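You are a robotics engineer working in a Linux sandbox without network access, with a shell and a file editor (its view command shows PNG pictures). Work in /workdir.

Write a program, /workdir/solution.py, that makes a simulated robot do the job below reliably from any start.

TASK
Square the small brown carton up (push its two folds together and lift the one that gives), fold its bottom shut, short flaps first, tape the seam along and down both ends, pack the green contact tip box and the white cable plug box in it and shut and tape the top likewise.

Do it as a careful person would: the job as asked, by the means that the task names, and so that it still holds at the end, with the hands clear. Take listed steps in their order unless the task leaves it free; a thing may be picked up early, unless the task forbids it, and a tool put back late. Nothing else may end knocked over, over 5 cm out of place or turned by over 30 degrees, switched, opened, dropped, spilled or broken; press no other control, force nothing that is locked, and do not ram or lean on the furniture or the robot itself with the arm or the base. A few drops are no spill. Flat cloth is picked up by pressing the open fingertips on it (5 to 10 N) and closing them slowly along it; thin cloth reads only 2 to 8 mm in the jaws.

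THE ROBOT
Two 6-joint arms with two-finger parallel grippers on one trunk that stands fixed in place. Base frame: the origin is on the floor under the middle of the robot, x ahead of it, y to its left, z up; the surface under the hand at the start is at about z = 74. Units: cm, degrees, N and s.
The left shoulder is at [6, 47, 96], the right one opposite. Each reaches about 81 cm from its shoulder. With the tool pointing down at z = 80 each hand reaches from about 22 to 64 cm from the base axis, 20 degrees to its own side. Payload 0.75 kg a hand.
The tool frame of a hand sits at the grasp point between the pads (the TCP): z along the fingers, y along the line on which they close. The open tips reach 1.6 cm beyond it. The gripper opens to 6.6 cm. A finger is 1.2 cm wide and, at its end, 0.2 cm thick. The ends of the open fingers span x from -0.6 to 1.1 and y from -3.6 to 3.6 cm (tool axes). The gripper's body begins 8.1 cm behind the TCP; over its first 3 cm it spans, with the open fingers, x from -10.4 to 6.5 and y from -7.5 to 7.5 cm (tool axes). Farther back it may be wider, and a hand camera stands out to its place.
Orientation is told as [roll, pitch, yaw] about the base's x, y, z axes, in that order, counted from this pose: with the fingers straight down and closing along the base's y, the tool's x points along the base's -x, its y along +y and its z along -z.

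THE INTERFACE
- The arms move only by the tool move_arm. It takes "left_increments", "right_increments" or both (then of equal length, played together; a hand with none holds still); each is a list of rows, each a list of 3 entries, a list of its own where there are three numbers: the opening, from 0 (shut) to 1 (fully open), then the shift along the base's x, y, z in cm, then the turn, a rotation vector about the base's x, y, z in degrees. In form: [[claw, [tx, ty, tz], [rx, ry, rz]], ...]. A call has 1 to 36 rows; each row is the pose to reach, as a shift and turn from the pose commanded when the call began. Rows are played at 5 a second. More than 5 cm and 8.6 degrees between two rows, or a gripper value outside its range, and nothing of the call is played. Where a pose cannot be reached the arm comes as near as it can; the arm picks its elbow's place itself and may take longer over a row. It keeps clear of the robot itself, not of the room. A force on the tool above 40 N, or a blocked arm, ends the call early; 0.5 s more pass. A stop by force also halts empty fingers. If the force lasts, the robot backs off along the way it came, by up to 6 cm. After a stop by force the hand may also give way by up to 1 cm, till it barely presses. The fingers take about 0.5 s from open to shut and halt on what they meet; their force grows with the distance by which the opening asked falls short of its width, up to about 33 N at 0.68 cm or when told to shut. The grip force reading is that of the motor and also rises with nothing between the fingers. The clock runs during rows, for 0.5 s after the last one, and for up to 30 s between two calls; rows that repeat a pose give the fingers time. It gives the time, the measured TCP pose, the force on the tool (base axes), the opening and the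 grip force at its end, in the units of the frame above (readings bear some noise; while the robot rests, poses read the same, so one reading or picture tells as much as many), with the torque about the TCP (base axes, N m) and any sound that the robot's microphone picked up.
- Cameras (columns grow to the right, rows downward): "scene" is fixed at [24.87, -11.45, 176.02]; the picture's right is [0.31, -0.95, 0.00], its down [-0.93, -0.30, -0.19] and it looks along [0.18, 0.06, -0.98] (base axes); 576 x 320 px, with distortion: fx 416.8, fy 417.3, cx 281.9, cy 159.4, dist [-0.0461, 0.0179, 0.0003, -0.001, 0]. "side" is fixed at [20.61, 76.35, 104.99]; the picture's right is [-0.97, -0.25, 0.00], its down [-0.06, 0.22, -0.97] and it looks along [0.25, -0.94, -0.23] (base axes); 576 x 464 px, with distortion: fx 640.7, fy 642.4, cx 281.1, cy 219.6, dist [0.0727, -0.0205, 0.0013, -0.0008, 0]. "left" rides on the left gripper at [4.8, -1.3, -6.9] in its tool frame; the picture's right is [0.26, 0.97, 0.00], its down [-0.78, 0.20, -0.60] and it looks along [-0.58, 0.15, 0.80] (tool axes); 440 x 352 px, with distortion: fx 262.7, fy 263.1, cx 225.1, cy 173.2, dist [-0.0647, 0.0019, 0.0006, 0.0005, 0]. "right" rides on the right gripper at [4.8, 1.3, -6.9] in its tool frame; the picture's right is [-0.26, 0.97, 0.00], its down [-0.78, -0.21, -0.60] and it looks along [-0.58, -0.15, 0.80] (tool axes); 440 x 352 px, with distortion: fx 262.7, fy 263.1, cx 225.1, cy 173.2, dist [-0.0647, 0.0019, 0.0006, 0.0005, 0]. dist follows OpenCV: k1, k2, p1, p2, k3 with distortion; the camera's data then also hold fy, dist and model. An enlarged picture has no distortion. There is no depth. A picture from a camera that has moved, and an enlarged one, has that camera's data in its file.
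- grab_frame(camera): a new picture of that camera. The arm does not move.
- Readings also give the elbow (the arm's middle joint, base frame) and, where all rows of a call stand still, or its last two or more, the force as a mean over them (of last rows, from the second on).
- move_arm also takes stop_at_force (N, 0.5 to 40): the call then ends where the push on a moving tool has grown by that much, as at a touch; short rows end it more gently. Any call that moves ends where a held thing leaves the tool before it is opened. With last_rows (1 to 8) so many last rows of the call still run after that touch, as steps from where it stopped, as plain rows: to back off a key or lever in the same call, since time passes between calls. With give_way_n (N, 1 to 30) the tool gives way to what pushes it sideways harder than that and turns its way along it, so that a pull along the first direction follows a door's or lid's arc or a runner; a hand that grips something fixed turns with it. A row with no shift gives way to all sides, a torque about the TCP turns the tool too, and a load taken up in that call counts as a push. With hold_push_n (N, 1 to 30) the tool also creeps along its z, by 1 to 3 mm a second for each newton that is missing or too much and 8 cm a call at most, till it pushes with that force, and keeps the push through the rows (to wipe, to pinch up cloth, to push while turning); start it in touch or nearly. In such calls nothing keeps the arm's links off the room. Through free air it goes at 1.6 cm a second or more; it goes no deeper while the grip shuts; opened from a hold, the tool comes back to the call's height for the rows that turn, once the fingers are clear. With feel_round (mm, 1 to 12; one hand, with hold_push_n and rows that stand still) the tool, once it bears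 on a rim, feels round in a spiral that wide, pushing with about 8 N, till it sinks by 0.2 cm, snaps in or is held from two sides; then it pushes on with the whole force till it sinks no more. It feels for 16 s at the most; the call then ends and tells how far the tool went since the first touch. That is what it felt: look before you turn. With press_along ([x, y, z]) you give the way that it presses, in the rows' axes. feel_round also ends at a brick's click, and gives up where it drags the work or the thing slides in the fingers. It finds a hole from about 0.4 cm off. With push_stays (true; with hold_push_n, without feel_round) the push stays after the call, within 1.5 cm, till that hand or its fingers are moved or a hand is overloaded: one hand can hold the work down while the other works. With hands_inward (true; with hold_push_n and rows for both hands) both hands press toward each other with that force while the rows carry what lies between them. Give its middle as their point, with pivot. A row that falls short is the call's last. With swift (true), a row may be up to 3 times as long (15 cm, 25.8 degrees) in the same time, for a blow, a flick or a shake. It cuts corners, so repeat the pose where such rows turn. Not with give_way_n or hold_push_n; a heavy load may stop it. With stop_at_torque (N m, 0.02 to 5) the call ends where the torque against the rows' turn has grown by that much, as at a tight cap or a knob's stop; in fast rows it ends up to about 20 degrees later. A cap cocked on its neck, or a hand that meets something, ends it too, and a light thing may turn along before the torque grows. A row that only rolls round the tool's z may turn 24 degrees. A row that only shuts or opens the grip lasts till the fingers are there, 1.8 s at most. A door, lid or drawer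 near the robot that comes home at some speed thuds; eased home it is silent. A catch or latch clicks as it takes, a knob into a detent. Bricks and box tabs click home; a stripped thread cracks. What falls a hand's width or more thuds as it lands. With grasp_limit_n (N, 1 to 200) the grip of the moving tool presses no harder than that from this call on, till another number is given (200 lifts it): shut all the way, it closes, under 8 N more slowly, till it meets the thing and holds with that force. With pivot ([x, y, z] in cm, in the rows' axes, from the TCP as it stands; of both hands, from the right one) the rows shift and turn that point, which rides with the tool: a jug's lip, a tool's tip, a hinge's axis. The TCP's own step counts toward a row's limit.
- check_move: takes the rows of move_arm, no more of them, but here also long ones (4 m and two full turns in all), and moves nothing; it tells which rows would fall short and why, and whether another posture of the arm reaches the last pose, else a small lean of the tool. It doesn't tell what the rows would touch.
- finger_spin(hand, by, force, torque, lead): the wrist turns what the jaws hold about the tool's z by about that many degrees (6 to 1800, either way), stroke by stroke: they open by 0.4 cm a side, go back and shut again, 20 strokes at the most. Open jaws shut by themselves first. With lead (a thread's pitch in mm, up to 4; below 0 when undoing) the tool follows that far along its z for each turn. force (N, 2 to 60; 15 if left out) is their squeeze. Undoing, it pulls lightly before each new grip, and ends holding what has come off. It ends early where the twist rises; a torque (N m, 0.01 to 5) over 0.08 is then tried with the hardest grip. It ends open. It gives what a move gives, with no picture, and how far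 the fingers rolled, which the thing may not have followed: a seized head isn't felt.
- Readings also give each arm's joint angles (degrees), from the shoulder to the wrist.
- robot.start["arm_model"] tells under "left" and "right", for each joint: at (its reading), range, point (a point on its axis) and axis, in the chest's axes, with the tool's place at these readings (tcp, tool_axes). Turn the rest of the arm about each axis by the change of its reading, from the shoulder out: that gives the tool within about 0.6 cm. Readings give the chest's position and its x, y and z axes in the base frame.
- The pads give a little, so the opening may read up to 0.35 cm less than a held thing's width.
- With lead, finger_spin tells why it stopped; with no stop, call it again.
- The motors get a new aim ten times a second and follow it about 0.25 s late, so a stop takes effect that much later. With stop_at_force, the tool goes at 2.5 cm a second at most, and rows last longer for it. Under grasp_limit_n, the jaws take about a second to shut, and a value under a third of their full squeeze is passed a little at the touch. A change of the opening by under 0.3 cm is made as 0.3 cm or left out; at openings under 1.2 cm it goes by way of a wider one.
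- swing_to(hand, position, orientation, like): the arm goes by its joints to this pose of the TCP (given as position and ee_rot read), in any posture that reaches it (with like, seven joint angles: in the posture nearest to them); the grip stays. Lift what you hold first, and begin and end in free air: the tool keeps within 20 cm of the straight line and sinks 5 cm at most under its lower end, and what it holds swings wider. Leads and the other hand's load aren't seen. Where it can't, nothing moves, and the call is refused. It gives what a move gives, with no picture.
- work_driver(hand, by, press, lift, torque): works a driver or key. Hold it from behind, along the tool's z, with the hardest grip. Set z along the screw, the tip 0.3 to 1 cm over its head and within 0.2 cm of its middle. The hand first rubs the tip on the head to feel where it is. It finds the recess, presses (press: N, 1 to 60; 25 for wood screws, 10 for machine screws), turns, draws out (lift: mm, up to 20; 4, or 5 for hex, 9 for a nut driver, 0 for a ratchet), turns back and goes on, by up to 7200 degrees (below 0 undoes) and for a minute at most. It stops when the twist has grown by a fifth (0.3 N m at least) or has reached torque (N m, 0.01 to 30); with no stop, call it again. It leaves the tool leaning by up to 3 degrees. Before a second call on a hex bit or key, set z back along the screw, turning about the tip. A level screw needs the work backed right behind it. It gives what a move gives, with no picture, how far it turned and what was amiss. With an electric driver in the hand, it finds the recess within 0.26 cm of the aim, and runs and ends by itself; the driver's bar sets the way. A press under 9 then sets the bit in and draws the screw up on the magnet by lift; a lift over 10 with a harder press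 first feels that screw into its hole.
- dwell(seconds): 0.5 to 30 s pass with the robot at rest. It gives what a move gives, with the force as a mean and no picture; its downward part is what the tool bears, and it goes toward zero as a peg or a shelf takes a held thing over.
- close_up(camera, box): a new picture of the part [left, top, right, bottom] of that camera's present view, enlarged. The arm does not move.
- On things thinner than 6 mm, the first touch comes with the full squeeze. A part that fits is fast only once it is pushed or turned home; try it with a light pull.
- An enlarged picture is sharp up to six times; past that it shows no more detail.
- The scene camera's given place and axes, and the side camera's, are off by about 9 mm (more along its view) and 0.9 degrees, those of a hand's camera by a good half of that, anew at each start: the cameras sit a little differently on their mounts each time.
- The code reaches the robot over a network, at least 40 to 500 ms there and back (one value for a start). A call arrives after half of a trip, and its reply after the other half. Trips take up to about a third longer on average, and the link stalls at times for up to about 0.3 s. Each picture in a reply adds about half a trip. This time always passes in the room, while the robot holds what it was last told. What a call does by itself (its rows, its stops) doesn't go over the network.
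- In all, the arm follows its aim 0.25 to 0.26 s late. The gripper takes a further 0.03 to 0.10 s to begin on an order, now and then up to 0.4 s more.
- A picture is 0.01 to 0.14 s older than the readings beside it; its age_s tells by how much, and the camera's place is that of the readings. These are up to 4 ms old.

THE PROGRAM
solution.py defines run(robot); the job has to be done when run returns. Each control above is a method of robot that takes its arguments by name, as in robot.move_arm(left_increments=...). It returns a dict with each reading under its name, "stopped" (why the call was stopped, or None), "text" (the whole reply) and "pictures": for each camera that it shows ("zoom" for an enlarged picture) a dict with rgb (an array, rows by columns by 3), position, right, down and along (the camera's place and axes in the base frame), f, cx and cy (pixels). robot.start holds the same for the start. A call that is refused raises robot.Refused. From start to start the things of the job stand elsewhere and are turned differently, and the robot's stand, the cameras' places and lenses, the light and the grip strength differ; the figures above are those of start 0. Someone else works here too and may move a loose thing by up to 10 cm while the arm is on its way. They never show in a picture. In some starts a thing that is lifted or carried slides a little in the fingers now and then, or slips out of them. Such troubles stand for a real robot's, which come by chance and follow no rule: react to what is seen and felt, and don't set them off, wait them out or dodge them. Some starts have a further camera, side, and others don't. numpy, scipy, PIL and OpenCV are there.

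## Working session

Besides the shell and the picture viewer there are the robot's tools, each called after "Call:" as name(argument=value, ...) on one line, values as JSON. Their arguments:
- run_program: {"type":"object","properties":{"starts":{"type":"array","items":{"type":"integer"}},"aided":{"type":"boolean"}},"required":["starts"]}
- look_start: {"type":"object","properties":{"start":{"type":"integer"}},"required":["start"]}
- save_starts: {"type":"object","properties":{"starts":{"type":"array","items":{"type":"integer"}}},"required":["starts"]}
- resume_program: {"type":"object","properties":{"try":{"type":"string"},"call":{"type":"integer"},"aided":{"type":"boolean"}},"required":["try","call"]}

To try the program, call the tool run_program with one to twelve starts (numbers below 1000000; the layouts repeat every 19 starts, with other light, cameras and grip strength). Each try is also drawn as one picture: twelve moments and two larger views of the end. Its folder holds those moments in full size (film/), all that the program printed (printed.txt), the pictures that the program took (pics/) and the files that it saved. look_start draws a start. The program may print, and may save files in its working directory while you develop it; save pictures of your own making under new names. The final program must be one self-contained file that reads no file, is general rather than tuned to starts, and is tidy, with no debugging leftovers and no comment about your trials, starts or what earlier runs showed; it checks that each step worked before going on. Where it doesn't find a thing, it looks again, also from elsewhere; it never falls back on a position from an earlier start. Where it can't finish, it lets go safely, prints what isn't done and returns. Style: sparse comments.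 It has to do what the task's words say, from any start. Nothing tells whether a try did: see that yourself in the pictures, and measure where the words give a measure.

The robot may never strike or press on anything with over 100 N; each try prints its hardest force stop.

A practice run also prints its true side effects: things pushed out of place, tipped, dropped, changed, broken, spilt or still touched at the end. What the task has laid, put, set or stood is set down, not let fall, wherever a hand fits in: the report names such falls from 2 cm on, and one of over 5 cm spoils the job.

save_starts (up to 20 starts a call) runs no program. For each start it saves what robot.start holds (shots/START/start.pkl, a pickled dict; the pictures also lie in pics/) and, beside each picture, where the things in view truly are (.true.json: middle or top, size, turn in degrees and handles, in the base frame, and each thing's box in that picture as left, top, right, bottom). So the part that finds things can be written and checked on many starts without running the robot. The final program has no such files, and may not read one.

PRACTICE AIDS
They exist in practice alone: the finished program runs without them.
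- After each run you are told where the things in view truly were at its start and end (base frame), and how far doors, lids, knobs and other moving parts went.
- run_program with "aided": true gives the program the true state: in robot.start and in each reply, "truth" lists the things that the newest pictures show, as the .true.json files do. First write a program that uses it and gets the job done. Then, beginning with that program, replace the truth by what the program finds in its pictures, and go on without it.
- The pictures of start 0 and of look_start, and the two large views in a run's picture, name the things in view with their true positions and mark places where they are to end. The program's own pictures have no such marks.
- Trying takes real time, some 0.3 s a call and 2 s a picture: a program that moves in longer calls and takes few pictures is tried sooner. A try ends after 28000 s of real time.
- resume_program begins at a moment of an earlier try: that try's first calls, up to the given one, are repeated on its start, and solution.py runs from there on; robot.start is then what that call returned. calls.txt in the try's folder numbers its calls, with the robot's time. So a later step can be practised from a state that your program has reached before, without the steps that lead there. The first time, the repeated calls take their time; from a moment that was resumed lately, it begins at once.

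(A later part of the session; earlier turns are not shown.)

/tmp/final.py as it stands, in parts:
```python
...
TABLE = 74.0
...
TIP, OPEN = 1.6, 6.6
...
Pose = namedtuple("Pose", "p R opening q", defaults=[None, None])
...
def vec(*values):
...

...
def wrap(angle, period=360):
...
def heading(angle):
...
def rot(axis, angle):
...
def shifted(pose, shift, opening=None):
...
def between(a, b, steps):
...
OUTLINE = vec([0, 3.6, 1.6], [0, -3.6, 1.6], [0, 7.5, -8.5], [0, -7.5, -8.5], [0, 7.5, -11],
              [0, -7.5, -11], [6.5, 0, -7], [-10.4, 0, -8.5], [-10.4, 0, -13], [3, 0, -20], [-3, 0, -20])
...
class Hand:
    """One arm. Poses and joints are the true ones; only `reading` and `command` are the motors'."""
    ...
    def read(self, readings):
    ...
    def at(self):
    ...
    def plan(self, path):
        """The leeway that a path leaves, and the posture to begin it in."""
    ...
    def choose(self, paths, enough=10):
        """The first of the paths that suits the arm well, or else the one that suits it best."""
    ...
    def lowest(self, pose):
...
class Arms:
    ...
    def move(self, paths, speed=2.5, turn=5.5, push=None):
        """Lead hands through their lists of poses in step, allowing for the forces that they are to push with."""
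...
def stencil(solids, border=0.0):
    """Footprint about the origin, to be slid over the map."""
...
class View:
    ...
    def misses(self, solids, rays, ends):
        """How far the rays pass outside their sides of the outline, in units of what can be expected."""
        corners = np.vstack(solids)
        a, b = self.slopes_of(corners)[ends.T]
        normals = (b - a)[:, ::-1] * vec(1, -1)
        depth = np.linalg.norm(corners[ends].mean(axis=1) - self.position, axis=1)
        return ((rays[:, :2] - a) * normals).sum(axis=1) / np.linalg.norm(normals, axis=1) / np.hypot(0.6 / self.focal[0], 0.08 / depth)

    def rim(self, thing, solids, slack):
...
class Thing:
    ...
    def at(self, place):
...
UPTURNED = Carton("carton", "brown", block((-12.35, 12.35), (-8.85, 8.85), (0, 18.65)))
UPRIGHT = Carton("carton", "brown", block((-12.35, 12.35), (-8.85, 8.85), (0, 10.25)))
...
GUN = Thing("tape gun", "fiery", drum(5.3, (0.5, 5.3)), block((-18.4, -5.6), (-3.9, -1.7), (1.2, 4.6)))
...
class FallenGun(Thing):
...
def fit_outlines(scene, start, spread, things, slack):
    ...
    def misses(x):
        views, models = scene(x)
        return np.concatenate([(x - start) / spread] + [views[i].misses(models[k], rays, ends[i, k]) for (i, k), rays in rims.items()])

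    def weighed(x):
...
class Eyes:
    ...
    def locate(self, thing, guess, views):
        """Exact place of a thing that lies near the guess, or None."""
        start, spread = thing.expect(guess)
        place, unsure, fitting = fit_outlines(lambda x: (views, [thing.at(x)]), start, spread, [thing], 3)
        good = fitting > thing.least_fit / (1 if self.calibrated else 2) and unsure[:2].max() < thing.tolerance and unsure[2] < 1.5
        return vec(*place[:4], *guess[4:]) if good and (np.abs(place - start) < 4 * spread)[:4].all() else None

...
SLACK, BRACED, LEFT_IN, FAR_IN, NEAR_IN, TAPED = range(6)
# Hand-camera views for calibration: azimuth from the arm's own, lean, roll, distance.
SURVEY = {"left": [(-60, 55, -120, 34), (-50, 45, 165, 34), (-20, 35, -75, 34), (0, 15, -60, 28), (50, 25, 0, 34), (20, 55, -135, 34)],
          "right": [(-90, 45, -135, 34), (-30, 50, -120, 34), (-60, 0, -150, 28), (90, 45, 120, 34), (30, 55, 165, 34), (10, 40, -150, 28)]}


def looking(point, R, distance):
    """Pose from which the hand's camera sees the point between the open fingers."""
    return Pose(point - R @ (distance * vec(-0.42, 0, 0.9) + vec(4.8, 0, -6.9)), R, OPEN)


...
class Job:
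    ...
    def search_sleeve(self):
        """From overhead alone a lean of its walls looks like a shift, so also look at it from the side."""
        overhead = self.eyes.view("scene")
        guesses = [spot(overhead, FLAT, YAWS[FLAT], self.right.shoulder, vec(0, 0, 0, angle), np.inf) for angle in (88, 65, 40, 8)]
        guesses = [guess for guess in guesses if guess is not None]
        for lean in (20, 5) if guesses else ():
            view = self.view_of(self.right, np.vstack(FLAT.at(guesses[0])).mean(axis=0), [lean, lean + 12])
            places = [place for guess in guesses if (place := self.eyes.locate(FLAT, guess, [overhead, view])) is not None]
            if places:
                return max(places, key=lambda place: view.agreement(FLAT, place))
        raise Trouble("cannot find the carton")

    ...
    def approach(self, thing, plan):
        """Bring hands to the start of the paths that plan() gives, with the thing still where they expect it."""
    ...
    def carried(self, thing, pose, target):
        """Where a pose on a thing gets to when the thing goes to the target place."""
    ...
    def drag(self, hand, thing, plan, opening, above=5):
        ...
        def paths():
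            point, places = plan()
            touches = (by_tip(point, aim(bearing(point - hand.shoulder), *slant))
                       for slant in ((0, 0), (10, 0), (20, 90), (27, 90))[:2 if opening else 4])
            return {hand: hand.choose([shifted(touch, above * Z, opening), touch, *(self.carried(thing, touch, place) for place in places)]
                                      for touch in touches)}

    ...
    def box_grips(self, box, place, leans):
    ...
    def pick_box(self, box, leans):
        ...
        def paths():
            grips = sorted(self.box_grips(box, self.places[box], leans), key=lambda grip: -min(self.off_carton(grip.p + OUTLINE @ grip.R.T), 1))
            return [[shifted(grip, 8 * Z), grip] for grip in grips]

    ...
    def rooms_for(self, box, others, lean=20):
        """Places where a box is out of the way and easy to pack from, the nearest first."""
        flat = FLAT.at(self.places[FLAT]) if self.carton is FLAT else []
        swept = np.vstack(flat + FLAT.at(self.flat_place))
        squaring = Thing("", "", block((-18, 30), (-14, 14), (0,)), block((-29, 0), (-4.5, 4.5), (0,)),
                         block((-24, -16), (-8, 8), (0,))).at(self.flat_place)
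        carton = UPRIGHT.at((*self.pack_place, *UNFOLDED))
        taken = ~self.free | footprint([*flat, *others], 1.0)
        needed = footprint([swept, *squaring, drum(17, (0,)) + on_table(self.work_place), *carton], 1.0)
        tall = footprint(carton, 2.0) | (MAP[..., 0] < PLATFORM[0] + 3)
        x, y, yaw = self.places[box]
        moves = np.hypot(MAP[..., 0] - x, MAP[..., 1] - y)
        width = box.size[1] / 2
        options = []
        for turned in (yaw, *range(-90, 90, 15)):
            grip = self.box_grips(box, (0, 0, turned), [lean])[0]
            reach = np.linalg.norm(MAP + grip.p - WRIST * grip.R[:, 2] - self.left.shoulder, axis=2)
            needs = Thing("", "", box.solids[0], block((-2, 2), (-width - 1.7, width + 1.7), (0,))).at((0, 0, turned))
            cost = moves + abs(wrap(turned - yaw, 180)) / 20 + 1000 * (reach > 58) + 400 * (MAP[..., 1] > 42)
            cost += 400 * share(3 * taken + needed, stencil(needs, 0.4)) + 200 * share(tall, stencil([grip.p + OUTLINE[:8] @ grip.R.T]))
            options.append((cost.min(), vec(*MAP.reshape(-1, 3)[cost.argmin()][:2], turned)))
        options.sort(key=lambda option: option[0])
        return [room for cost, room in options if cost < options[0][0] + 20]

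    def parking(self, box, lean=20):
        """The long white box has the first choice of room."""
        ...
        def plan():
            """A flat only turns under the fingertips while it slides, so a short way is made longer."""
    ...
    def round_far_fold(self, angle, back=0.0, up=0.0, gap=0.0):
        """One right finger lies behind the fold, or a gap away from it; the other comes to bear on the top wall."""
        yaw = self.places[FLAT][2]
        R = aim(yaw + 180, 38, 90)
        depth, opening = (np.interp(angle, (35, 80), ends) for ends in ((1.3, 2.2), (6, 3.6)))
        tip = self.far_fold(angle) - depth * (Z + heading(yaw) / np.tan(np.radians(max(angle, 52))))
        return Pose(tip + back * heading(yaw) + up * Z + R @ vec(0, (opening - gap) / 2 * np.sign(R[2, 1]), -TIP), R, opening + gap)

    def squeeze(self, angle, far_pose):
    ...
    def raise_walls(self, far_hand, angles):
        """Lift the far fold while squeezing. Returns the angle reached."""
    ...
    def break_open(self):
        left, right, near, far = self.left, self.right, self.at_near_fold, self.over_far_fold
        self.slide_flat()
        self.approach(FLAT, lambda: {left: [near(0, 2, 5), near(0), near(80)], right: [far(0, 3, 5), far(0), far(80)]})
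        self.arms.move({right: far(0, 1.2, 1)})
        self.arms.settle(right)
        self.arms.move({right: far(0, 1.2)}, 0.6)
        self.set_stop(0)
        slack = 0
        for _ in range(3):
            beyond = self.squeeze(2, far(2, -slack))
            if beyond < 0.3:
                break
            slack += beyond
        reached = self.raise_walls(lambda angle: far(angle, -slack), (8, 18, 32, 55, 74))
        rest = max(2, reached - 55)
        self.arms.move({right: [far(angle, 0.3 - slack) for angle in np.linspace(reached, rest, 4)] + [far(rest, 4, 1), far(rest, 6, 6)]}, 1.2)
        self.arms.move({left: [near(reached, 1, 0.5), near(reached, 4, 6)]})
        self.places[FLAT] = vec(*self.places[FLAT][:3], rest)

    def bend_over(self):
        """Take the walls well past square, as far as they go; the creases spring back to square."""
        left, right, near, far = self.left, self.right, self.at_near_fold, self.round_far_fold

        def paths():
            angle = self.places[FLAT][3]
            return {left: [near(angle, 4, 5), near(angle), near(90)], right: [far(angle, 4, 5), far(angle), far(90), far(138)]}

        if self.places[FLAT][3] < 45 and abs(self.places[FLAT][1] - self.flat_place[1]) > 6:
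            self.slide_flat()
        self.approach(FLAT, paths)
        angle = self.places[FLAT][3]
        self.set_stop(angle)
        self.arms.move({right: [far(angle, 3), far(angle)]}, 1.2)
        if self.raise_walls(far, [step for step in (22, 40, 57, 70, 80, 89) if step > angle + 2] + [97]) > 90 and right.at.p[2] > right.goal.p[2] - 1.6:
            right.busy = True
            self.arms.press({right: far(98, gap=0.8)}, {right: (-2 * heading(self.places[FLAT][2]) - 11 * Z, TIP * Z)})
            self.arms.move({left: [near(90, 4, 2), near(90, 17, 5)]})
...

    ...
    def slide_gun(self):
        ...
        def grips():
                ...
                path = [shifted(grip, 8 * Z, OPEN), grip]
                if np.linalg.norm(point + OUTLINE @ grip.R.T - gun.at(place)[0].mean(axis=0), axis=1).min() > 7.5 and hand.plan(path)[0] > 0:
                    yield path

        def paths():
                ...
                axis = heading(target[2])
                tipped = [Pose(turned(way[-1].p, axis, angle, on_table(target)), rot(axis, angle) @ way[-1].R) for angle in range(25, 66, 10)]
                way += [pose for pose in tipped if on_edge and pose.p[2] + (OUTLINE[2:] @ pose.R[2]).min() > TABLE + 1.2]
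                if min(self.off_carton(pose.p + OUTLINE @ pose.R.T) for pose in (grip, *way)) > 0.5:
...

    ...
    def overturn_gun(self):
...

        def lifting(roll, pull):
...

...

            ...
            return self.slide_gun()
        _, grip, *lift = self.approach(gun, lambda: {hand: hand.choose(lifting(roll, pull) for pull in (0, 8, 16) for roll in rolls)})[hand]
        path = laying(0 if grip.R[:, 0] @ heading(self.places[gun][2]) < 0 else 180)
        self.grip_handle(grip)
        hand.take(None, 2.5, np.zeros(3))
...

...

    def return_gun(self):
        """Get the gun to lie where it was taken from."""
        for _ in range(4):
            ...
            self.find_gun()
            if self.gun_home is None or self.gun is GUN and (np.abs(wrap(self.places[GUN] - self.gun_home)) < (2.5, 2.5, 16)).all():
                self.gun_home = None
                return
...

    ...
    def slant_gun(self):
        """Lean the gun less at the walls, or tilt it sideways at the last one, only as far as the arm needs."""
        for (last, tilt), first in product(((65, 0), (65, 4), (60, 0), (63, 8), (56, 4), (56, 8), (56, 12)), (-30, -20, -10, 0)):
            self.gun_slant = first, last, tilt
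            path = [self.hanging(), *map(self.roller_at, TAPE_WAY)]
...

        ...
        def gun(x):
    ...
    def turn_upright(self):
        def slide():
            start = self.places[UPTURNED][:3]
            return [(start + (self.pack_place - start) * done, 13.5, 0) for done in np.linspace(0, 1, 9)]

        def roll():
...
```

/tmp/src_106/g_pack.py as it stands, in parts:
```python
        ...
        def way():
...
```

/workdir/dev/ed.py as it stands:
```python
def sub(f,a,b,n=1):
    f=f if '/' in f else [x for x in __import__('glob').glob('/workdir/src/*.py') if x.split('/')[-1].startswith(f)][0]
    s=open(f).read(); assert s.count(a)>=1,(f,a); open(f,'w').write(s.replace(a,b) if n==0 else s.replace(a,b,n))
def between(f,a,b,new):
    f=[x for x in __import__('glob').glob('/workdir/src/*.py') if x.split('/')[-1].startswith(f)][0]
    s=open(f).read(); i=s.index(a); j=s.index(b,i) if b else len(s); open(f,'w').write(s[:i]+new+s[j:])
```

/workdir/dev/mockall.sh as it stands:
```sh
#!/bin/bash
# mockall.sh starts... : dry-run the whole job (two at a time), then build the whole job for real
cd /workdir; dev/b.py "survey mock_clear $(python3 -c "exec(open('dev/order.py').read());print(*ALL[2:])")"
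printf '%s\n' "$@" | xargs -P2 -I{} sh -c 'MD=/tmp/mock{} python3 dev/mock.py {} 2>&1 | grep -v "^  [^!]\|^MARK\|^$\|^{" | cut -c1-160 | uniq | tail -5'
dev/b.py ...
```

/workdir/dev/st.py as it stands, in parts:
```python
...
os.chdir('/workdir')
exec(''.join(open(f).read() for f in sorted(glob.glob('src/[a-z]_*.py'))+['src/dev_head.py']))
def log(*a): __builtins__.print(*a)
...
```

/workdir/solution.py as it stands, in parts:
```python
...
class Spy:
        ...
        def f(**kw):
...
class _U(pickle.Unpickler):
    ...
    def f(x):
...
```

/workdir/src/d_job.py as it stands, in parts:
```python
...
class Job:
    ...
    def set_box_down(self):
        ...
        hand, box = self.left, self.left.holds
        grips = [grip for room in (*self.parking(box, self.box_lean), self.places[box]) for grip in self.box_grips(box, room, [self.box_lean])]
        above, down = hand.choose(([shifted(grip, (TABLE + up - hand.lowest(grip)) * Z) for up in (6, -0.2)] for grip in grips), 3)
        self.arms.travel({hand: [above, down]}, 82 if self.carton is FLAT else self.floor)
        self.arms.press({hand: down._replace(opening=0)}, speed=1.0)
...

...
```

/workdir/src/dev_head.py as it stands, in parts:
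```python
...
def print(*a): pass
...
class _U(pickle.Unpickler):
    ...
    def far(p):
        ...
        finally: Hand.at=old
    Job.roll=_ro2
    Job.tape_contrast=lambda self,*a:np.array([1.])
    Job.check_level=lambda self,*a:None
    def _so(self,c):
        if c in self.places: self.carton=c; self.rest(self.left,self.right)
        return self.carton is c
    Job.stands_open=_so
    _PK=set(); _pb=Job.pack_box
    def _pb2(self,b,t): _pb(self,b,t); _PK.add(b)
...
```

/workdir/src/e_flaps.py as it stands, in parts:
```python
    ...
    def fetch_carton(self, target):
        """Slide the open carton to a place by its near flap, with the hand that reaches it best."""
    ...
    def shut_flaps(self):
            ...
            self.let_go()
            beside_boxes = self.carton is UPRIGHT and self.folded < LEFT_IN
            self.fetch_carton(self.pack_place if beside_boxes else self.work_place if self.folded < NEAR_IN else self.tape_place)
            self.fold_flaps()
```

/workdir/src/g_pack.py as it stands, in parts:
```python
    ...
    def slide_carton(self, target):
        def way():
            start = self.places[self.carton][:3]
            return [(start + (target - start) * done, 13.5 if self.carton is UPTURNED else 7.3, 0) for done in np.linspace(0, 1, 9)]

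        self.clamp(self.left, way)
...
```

```bash
cd /workdir; cat >> /tmp/w01.py <<'E'
print('z', sorted(round(float(o[3][2]),1) for o in out)[-10:])
E
python3 /tmp/w01.py | tail -1
python3 - <<'E'
exec(open('dev/ed.py').read())
sub('dev_head','''    Job.roll=_ro2
''','''    Job.roll=_ro2
    _lg=Job.lower_gun
    def _lg2(self):
        old=Hand.at; Hand.at=property(lambda s:s.goal)
        try: _lg(self)
        finally: Hand.at=old
    Job.lower_gun=_lg2
''')
# shorter lines, same behaviour
sub('c_','''        return ((rays[:, :2] - a) * normals).sum(axis=1) / np.linalg.norm(normals, axis=1) / np.hypot(0.6 / self.focal[0], 0.08 / depth)
''','''        outside = ((rays[:, :2] - a) * normals).sum(axis=1) / np.linalg.norm(normals, axis=1)
        return outside / np.hypot(0.6 / self.focal[0], 0.08 / depth)
''')
sub('c_','''        return np.concatenate([(x - start) / spread] + [views[i].misses(models[k], rays, ends[i, k]) for (i, k), rays in rims.items()])
''','''        outlines = [views[i].misses(models[k], rays, ends[i, k]) for (i, k), rays in rims.items()]
        return np.concatenate([(x - start) / spread, *outlines])
''')
sub('c_','''        good = fitting > thing.least_fit / (1 if self.calibrated else 2) and unsure[:2].max() < thing.tolerance and unsure[2] < 1.5
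''','''        sure = unsure[:2].max() < thing.tolerance and unsure[2] < 1.5
        good = sure and fitting > thing.least_fit / (1 if self.calibrated else 2)
''')
between('d_','SURVEY = {','\n\ndef looking','''SURVEY = {"left": [(-60, 55, -120, 34), (-50, 45, 165, 34), (-20, 35, -75, 34),
                   (0, 15, -60, 28), (50, 25, 0, 34), (20, 55, -135, 34)],
          "right": [(-90, 45, -135, 34), (-30, 50, -120, 34), (-60, 0, -150, 28),
                    (90, 45, 120, 34), (30, 55, 165, 34), (10, 40, -150, 28)]}
''')
sub('d_','''vec(0, 0, 0, angle), np.inf) for angle in (88, 65, 40, 8)]''','''vec(0, 0, 0, angle), np.inf)
                   for angle in (88, 65, 40, 8)]''')
sub('d_','''            return {hand: hand.choose([shifted(touch, above * Z, opening), touch, *(self.carried(thing, touch, place) for place in places)]
                                      for touch in touches)}''','''            return {hand: hand.choose([shifted(touch, above * Z, opening), touch]
                                      + [self.carried(thing, touch, place) for place in places] for touch in touches)}''')
sub('d_','''self.places[box], leans), key=lambda grip''','''self.places[box], leans),
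                           key=lambda grip''')
sub('d_','''stencil(needs, 0.4)) + 200 * share''','''stencil(needs, 0.4))
            cost += 200 * share''')
sub('d_','''        grips = [grip for room in (*self.parking(box, self.box_lean), self.places[box]) for grip in self.box_grips(box, room, [self.box_lean])]
        above, down = hand.choose(([shifted(grip, (TABLE + up - hand.lowest(grip)) * Z) for up in (6, -0.2)] for grip in grips), 3)
''','''        rooms = [*self.parking(box, self.box_lean), self.places[box]]
        above, down = hand.choose(([shifted(grip, (TABLE + up - hand.lowest(grip)) * Z) for up in (6, -0.2)]
                                   for room in rooms for grip in self.box_grips(box, room, [self.box_lean])), 3)
''')
sub('d_','''        return Pose(tip + back * heading(yaw) + up * Z + R @ vec(0, (opening - gap) / 2 * np.sign(R[2, 1]), -TIP), R, opening + gap)
''','''        from_tip = R @ vec(0, (opening - gap) / 2 * np.sign(R[2, 1]), -TIP)
        return Pose(tip + back * heading(yaw) + up * Z + from_tip, R, opening + gap)
''')
sub('d_','''        self.arms.move({right: [far(angle, 0.3 - slack) for angle in np.linspace(reached, rest, 4)] + [far(rest, 4, 1), far(rest, 6, 6)]}, 1.2)
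''','''        easing = [far(angle, 0.3 - slack) for angle in np.linspace(reached, rest, 4)]
        self.arms.move({right: [*easing, far(rest, 4, 1), far(rest, 6, 6)]}, 1.2)
''')
sub('d_','''        if self.raise_walls(far, [step for step in (22, 40, 57, 70, 80, 89) if step > angle + 2] + [97]) > 90 and right.at.p[2] > right.goal.p[2] - 1.6:
''','''        reached = self.raise_walls(far, [step for step in (22, 40, 57, 70, 80, 89) if step > angle + 2] + [97])
        if reached > 90 and right.at.p[2] > right.goal.p[2] - 1.6:
''')
sub('e_','''            beside_boxes = self.carton is UPRIGHT and self.folded < LEFT_IN
            self.fetch_carton(self.pack_place if beside_boxes else self.work_place if self.folded < NEAR_IN else self.tape_place)
''','''            if self.carton is UPRIGHT and self.folded < LEFT_IN:
                self.fetch_carton(self.pack_place)
            else:
                self.fetch_carton(self.work_place if self.folded < NEAR_IN else self.tape_place)
''')
sub('f_','''                if np.linalg.norm(point + OUTLINE @ grip.R.T - gun.at(place)[0].mean(axis=0), axis=1).min() > 7.5 and hand.plan(path)[0] > 0:
''','''                off_roll = np.linalg.norm(point + OUTLINE @ grip.R.T - gun.at(place)[0].mean(axis=0), axis=1).min()
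                if off_roll > 7.5 and hand.plan(path)[0] > 0:
''')
sub('f_','''rot(axis, angle) @ way[-1].R) for angle in range(25, 66, 10)]''','''rot(axis, angle) @ way[-1].R)
                          for angle in range(25, 66, 10)]''')
sub('f_','''        _, grip, *lift = self.approach(gun, lambda: {hand: hand.choose(lifting(roll, pull) for pull in (0, 8, 16) for roll in rolls)})[hand]
''','''        _, grip, *lift = self.approach(gun, lambda: {hand: hand.choose(
            lifting(roll, pull) for pull in (0, 8, 16) for roll in rolls)})[hand]
''')
sub('f_','''            if self.gun_home is None or self.gun is GUN and (np.abs(wrap(self.places[GUN] - self.gun_home)) < (2.5, 2.5, 16)).all():
''','''            moved = 0 if self.gun_home is None else wrap(self.places[GUN] - self.gun_home)
            if self.gun_home is None or self.gun is GUN and (np.abs(moved) < (2.5, 2.5, 16)).all():
''')
sub('f_','''        for (last, tilt), first in product(((65, 0), (65, 4), (60, 0), (63, 8), (56, 4), (56, 8), (56, 12)), (-30, -20, -10, 0)):
''','''        lasts = (65, 0), (65, 4), (60, 0), (63, 8), (56, 4), (56, 8), (56, 12)
        for (last, tilt), first in product(lasts, (-30, -20, -10, 0)):
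''')
sub('g_','''            start = self.places[self.carton][:3]
            return [(start + (target - start) * done, 13.5 if self.carton is UPTURNED else 7.3, 0) for done in np.linspace(0, 1, 9)]
''','''            start = self.places[UPTURNED][:3]
            return [(start + (target - start) * done, 13.5, 0) for done in np.linspace(0, 1, 9)]
''')
sub('f_','''            moved = 0 if self.gun_home is None else wrap(self.places[GUN] - self.gun_home)
            if self.gun_home is None or self.gun is GUN and (np.abs(moved) < (2.5, 2.5, 16)).all():
''','''            if self.gun_home is None or self.gun_is_home():
''')
sub('f_','''    def return_gun(self):
''','''    def gun_is_home(self):
        return self.gun is GUN and (np.abs(wrap(self.places[GUN] - self.gun_home)) < (2.5, 2.5, 16)).all()

    def return_gun(self):
''')
E
grep -n "slide_carton" src/*.py; dev/mockall.sh 0 1 3 2>&1 | tail -12; dev/final.py; python3 dev/unused.py
```

```text
z [-0.7, -0.7, -0.7, -0.7, -0.7, -0.6, -0.6, -0.6, -0.5, 1.8]
src/f_tape.py:332:            self.slide_carton(target)
src/g_pack.py:39:    def slide_carton(self, target):
src/g_pack.py:56:                self.slide_carton(self.pack_place)
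FAILED t):
RuntimeError: too many calls
== 0 rows 11953
FAILED   File "<string>", line 1, in <module>
RuntimeError: too many calls
== 1 rows 12161
FAILED t):
RuntimeError: too many calls
== 3 rows 11949
solution.py 2125 lines
unused ['_', 'run']
undefined ['refusal', 'trouble']
longest [128, 128, 127, 127, 127, 127, 127, 127]
```

```bash
cd /workdir; grep -n "RETRY" /tmp/mock0/log.txt | head -8; grep -n "_call2\|_lg" src/dev_head.py; cat dev/mock.py | head -60
```

```text
66:  RETRY the tape gun has slid in the fingers tape>lay_tape>_lg2>lower_gun
71:  RETRY the tape gun has slid in the fingers tape>lay_tape>_lg2>lower_gun
76:  RETRY the tape gun has slid in the fingers tape>lay_tape>_lg2>lower_gun
81:  RETRY the tape gun has slid in the fingers tape>lay_tape>_lg2>lower_gun
86:  RETRY the tape gun has slid in the fingers tape>lay_tape>_lg2>lower_gun
91:  RETRY the tape gun has slid in the fingers tape>lay_tape>_lg2>lower_gun
92:  RETRY the seam is not taped all along attempt>tape
105:  RETRY the tape gun has slid in the fingers tape>lay_tape>_lg2>lower_gun
130:    _lg=Job.lower_gun
131:    def _lg2(self):
133:        try: _lg(self)
135:    Job.lower_gun=_lg2
146:    def _call2(self,c,**k): self.rips+='lower_gun' not in [f.name for f in traceback.extract_stack()]; return _call(self,c,**k)
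147:    Arms.call=_call2
"""mock.py start : dry run of solution.py on ideal arms with a flat-shaded static world"""
import sys,os,pickle,json,glob
MD=os.environ.get('MD','/tmp/mock'); os.makedirs(MD,exist_ok=True); os.chdir(MD); open('log.txt','w')
exec(open('/workdir/dev/env.py').read())
class Mock:
    class Refused(Exception): pass
    def __init__(s,st):
        s.start=pickle.load(open(f'/workdir/shots/{st}/start.pkl','rb')); s.T=tr(st); s.n=0
        s.h={n:Hand(n,s.start) for n in('left','right')}; s.p={n:h.reading for n,h in s.h.items()}; s.w={n:6.6 for n in s.h}; s.q={n:h.motors for n,h in s.h.items()}
        s.start['truth']=list(s.T.values()); s.rows=0; s.tip=1; s.held={}; s.gun=0; s.trace=[]
        s.mount={n:(s.p[n].R.T@View(s.start['pictures'][n]).axes,(View(s.start['pictures'][n]).position-s.p[n].p)@s.p[n].R) for n in s.h}
        s.world=[(c,(205,170,125)) for c in FLAT.at(flat(s.T))]+[(t.at([*s.T[t.name]['centre'][:2],s.T[t.name]['yaw']])[0],c) for t,c in((GREEN_BOX,(60,160,90)),(WHITE_BOX,(235,235,235)))]
        g=s.T.get('red tape gun') or {'centre':[52,-55,77],'yaw':5}; c=vec(*g['centre'])+rot(Z,g['yaw'])@vec(3.45,1.07,0)
        s.world+=[(k,(200,50,50)) for k in GUN.at([c[0],c[1],g['yaw']])]
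        E=[27,38,25,36,25,32,27,26,28,33,26,18,27,25,34,26,20,31,27][st%19]; s.back=[(block((x,x+(E-5)/3),(y,y+20),(74,)),(90,90,90)) for x in 5+np.arange(3)*(E-5)/3 for y in range(-100,60,20)]
        for n,t in s.T.items():
            if n.startswith('folded') and 'size' in t: s.back.append((block(*[(-k/2,k/2) for k in t['size'][:2]],(0,))@rot(Z,t['yaw']).T+vec(*t['centre'][:2],76),(230,110,40)))
    def reply(s):
        r={'stopped':None,'text':'heard: rip' if s.gun else '','pictures':{}}
        for n,h in s.h.items():
            r[n+'_position']=s.p[n].p; r[n+'_ee_rot']=Rotation.from_matrix(s.p[n].R@DOWN.T).as_euler('xyz',degrees=True)
            r[n+'_joint angles']=np.insert(s.q[n],2,0); r[n+'_grip_width']=s.w[n]; r[n+'_ft_force']=np.zeros(3); r[n+'_moment']=np.zeros(3); r[n+'_finger_force']=0
        return r
    def body(s,n,q):
        h=s.h[n]; pose,_,pts=h.chain(q); seg=lambda a,b,m:np.linspace(a,b,m)
        loc=[(seg(vec(0,0,1.6),vec(0,y,-8),5),1) for y in(-4,4)]+[(seg(vec(0,-7.5,-9.5),vec(0,7.5,-9.5),8),1.5),(seg(vec(0,0,-10),vec(-9.4,0,-10.5),5),1.5),(seg(vec(0,0,-10),vec(5,0,-7.5),3),1.8)]
        P=[(pose.p+l@pose.R.T,r) for l,r in loc]+[(seg(pose.p-11*pose.R[:,2],pts[3],5),3),(seg(pts[3],pts[2],12),3.2),(seg(pts[2],pts[1],12),3.5)]
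        if n=='right' and s.gun:
            H=held(10,0,0); P+=[(pose.p+(l-H.p)@H.R@pose.R.T,r) for l,r in((seg(vec(-18,-2.8,3),vec(-5,-2.8,3),7),1.7),(drum(3.5,(2,4)),1.8),(seg(vec(4,-3,3),ROLLER,4),2))]
        return np.vstack([p for p,r in P]),np.concatenate([[r]*len(p) for p,r in P])
    def gaps(s,tr):
        m=max(len(v) for v in tr.values()); best=(99,0)
        for i in range(0,m):
            (a,ra),(b,rb)=[s.body(n,tr[n][min(i,len(tr[n])-1)]) for n in s.h]
            best=min(best,((np.linalg.norm(a[:,None]-b,axis=2)-ra[:,None]-rb).min(),i))
        if best[0]<float(os.environ.get('GAP',2.5)):
            import traceback; open('log.txt','a').write(f'GAP {best[0]:.1f} row {best[1]}/{m} '+'>'.join(f.name for f in traceback.extract_stack()[3:-5])+'\n')
    def move_arm(s,**k):
        tr={n:[s.q[n]] for n in s.h}
        for n,h in s.h.items():
            rows=k.get(n+'_increments')
            if not rows: continue
            assert 1<=len(rows)<=36; last=p0=s.p[n]; s.rows+=len(rows)
            for c,t,r in rows:
                P=Pose(p0.p+t,from_rotvec(r)@p0.R); assert steps_between(last,P,5,8.6)==1 and 0<=c<=1.0001; q=h.solve(P,s.q[n]); s.q[n]=s.q[n] if q is None else q
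                if q is None or (q<LIMITS[:,0]).any() or (q>LIMITS[:,1]).any(): open('log.txt','a').write(f'MOCK {n} bad pose {P.p} q {q} '+'>'.join(f.name for f in __import__('traceback').extract_stack()[5:-5])+'\n')
                last=P; tr[n].append(s.q[n])
            s.p[n]=last; s.w[n]=c*6.6
            for i,t in((6,GREEN_BOX),(7,WHITE_BOX)):
                sol,col=s.world[i]
                if c==0 and i not in s.held and s.w[n]==0 and getattr(s,'tip',None) is not None and len(rows)<8 and np.linalg.norm(p0.p-sol.mean(0)-(TIP+t.size[2]/2)*Z)<5.5 and abs(p0.p[2]+TIP*p0.R[2,2]-sol[:,2].max())<1.2: s.world[i]=(sol+(last.p-p0.p)*vec(1,1,0),col)
                elif s.held.get(i,(None,))[0]==n:
                    s.world[i]=(s.held[i][1]@last.R.T+last.p,col)
                    if c*6.6>t.size[1]: del s.held[i]
                    else: s.w[n]=t.size[1]-.2
                elif c==0 and np.linalg.norm(sol.mean(0)-last.p)<2.5: s.held[i]=(n,(sol-last.p)@last.R); s.w[n]=t.size[1]-.2
            if s.w[n]==0 and n=='right' and np.linalg.norm(s.world[-1][0].mean(0)-last.p)<6: s.gun=1
            if c>.5 and n=='right': s.gun=0
            if s.gun and n=='right': s.w[n]=2.17
            if s.w[n]==0: s.w[n]=0.26
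```

```bash
cd /workdir; python3 - <<'E'
exec(open('dev/ed.py').read())
sub('dev_head',"""self.rips+='lower_gun' not in [f.name for f in traceback.extract_stack()]; return _call(self,c,**k)""","""n=self.rips; r=_call(self,c,**k); self.rips=n+('lower_gun' not in [f.name for f in traceback.extract_stack()]); return r""")
E
dev/mockall.sh 0 1 3 2>&1 | tail -12; dev/final.py; python3 dev/unused.py; cp solution.py /tmp/final_107.py; python3 -c "
import random; random.seed(77)
o=[]
for lay in (1,3,0,2,4,5,6,7,8,9,10,11):
    o.append(random.randrange(1000,52000)*19+lay)
print(o)"
```

```text
== 0 rows 4452
== 1 rows 4398
== 3 rows 4355
solution.py 2125 lines
unused ['_', 'run']
undefined ['refusal', 'trouble']
longest [128, 128, 127, 127, 127, 127, 127, 127]
[333679, 424805, 264689, 318442, 259468, 162265, 382989, 611997, 713686, 780225, 315125, 200138]
```

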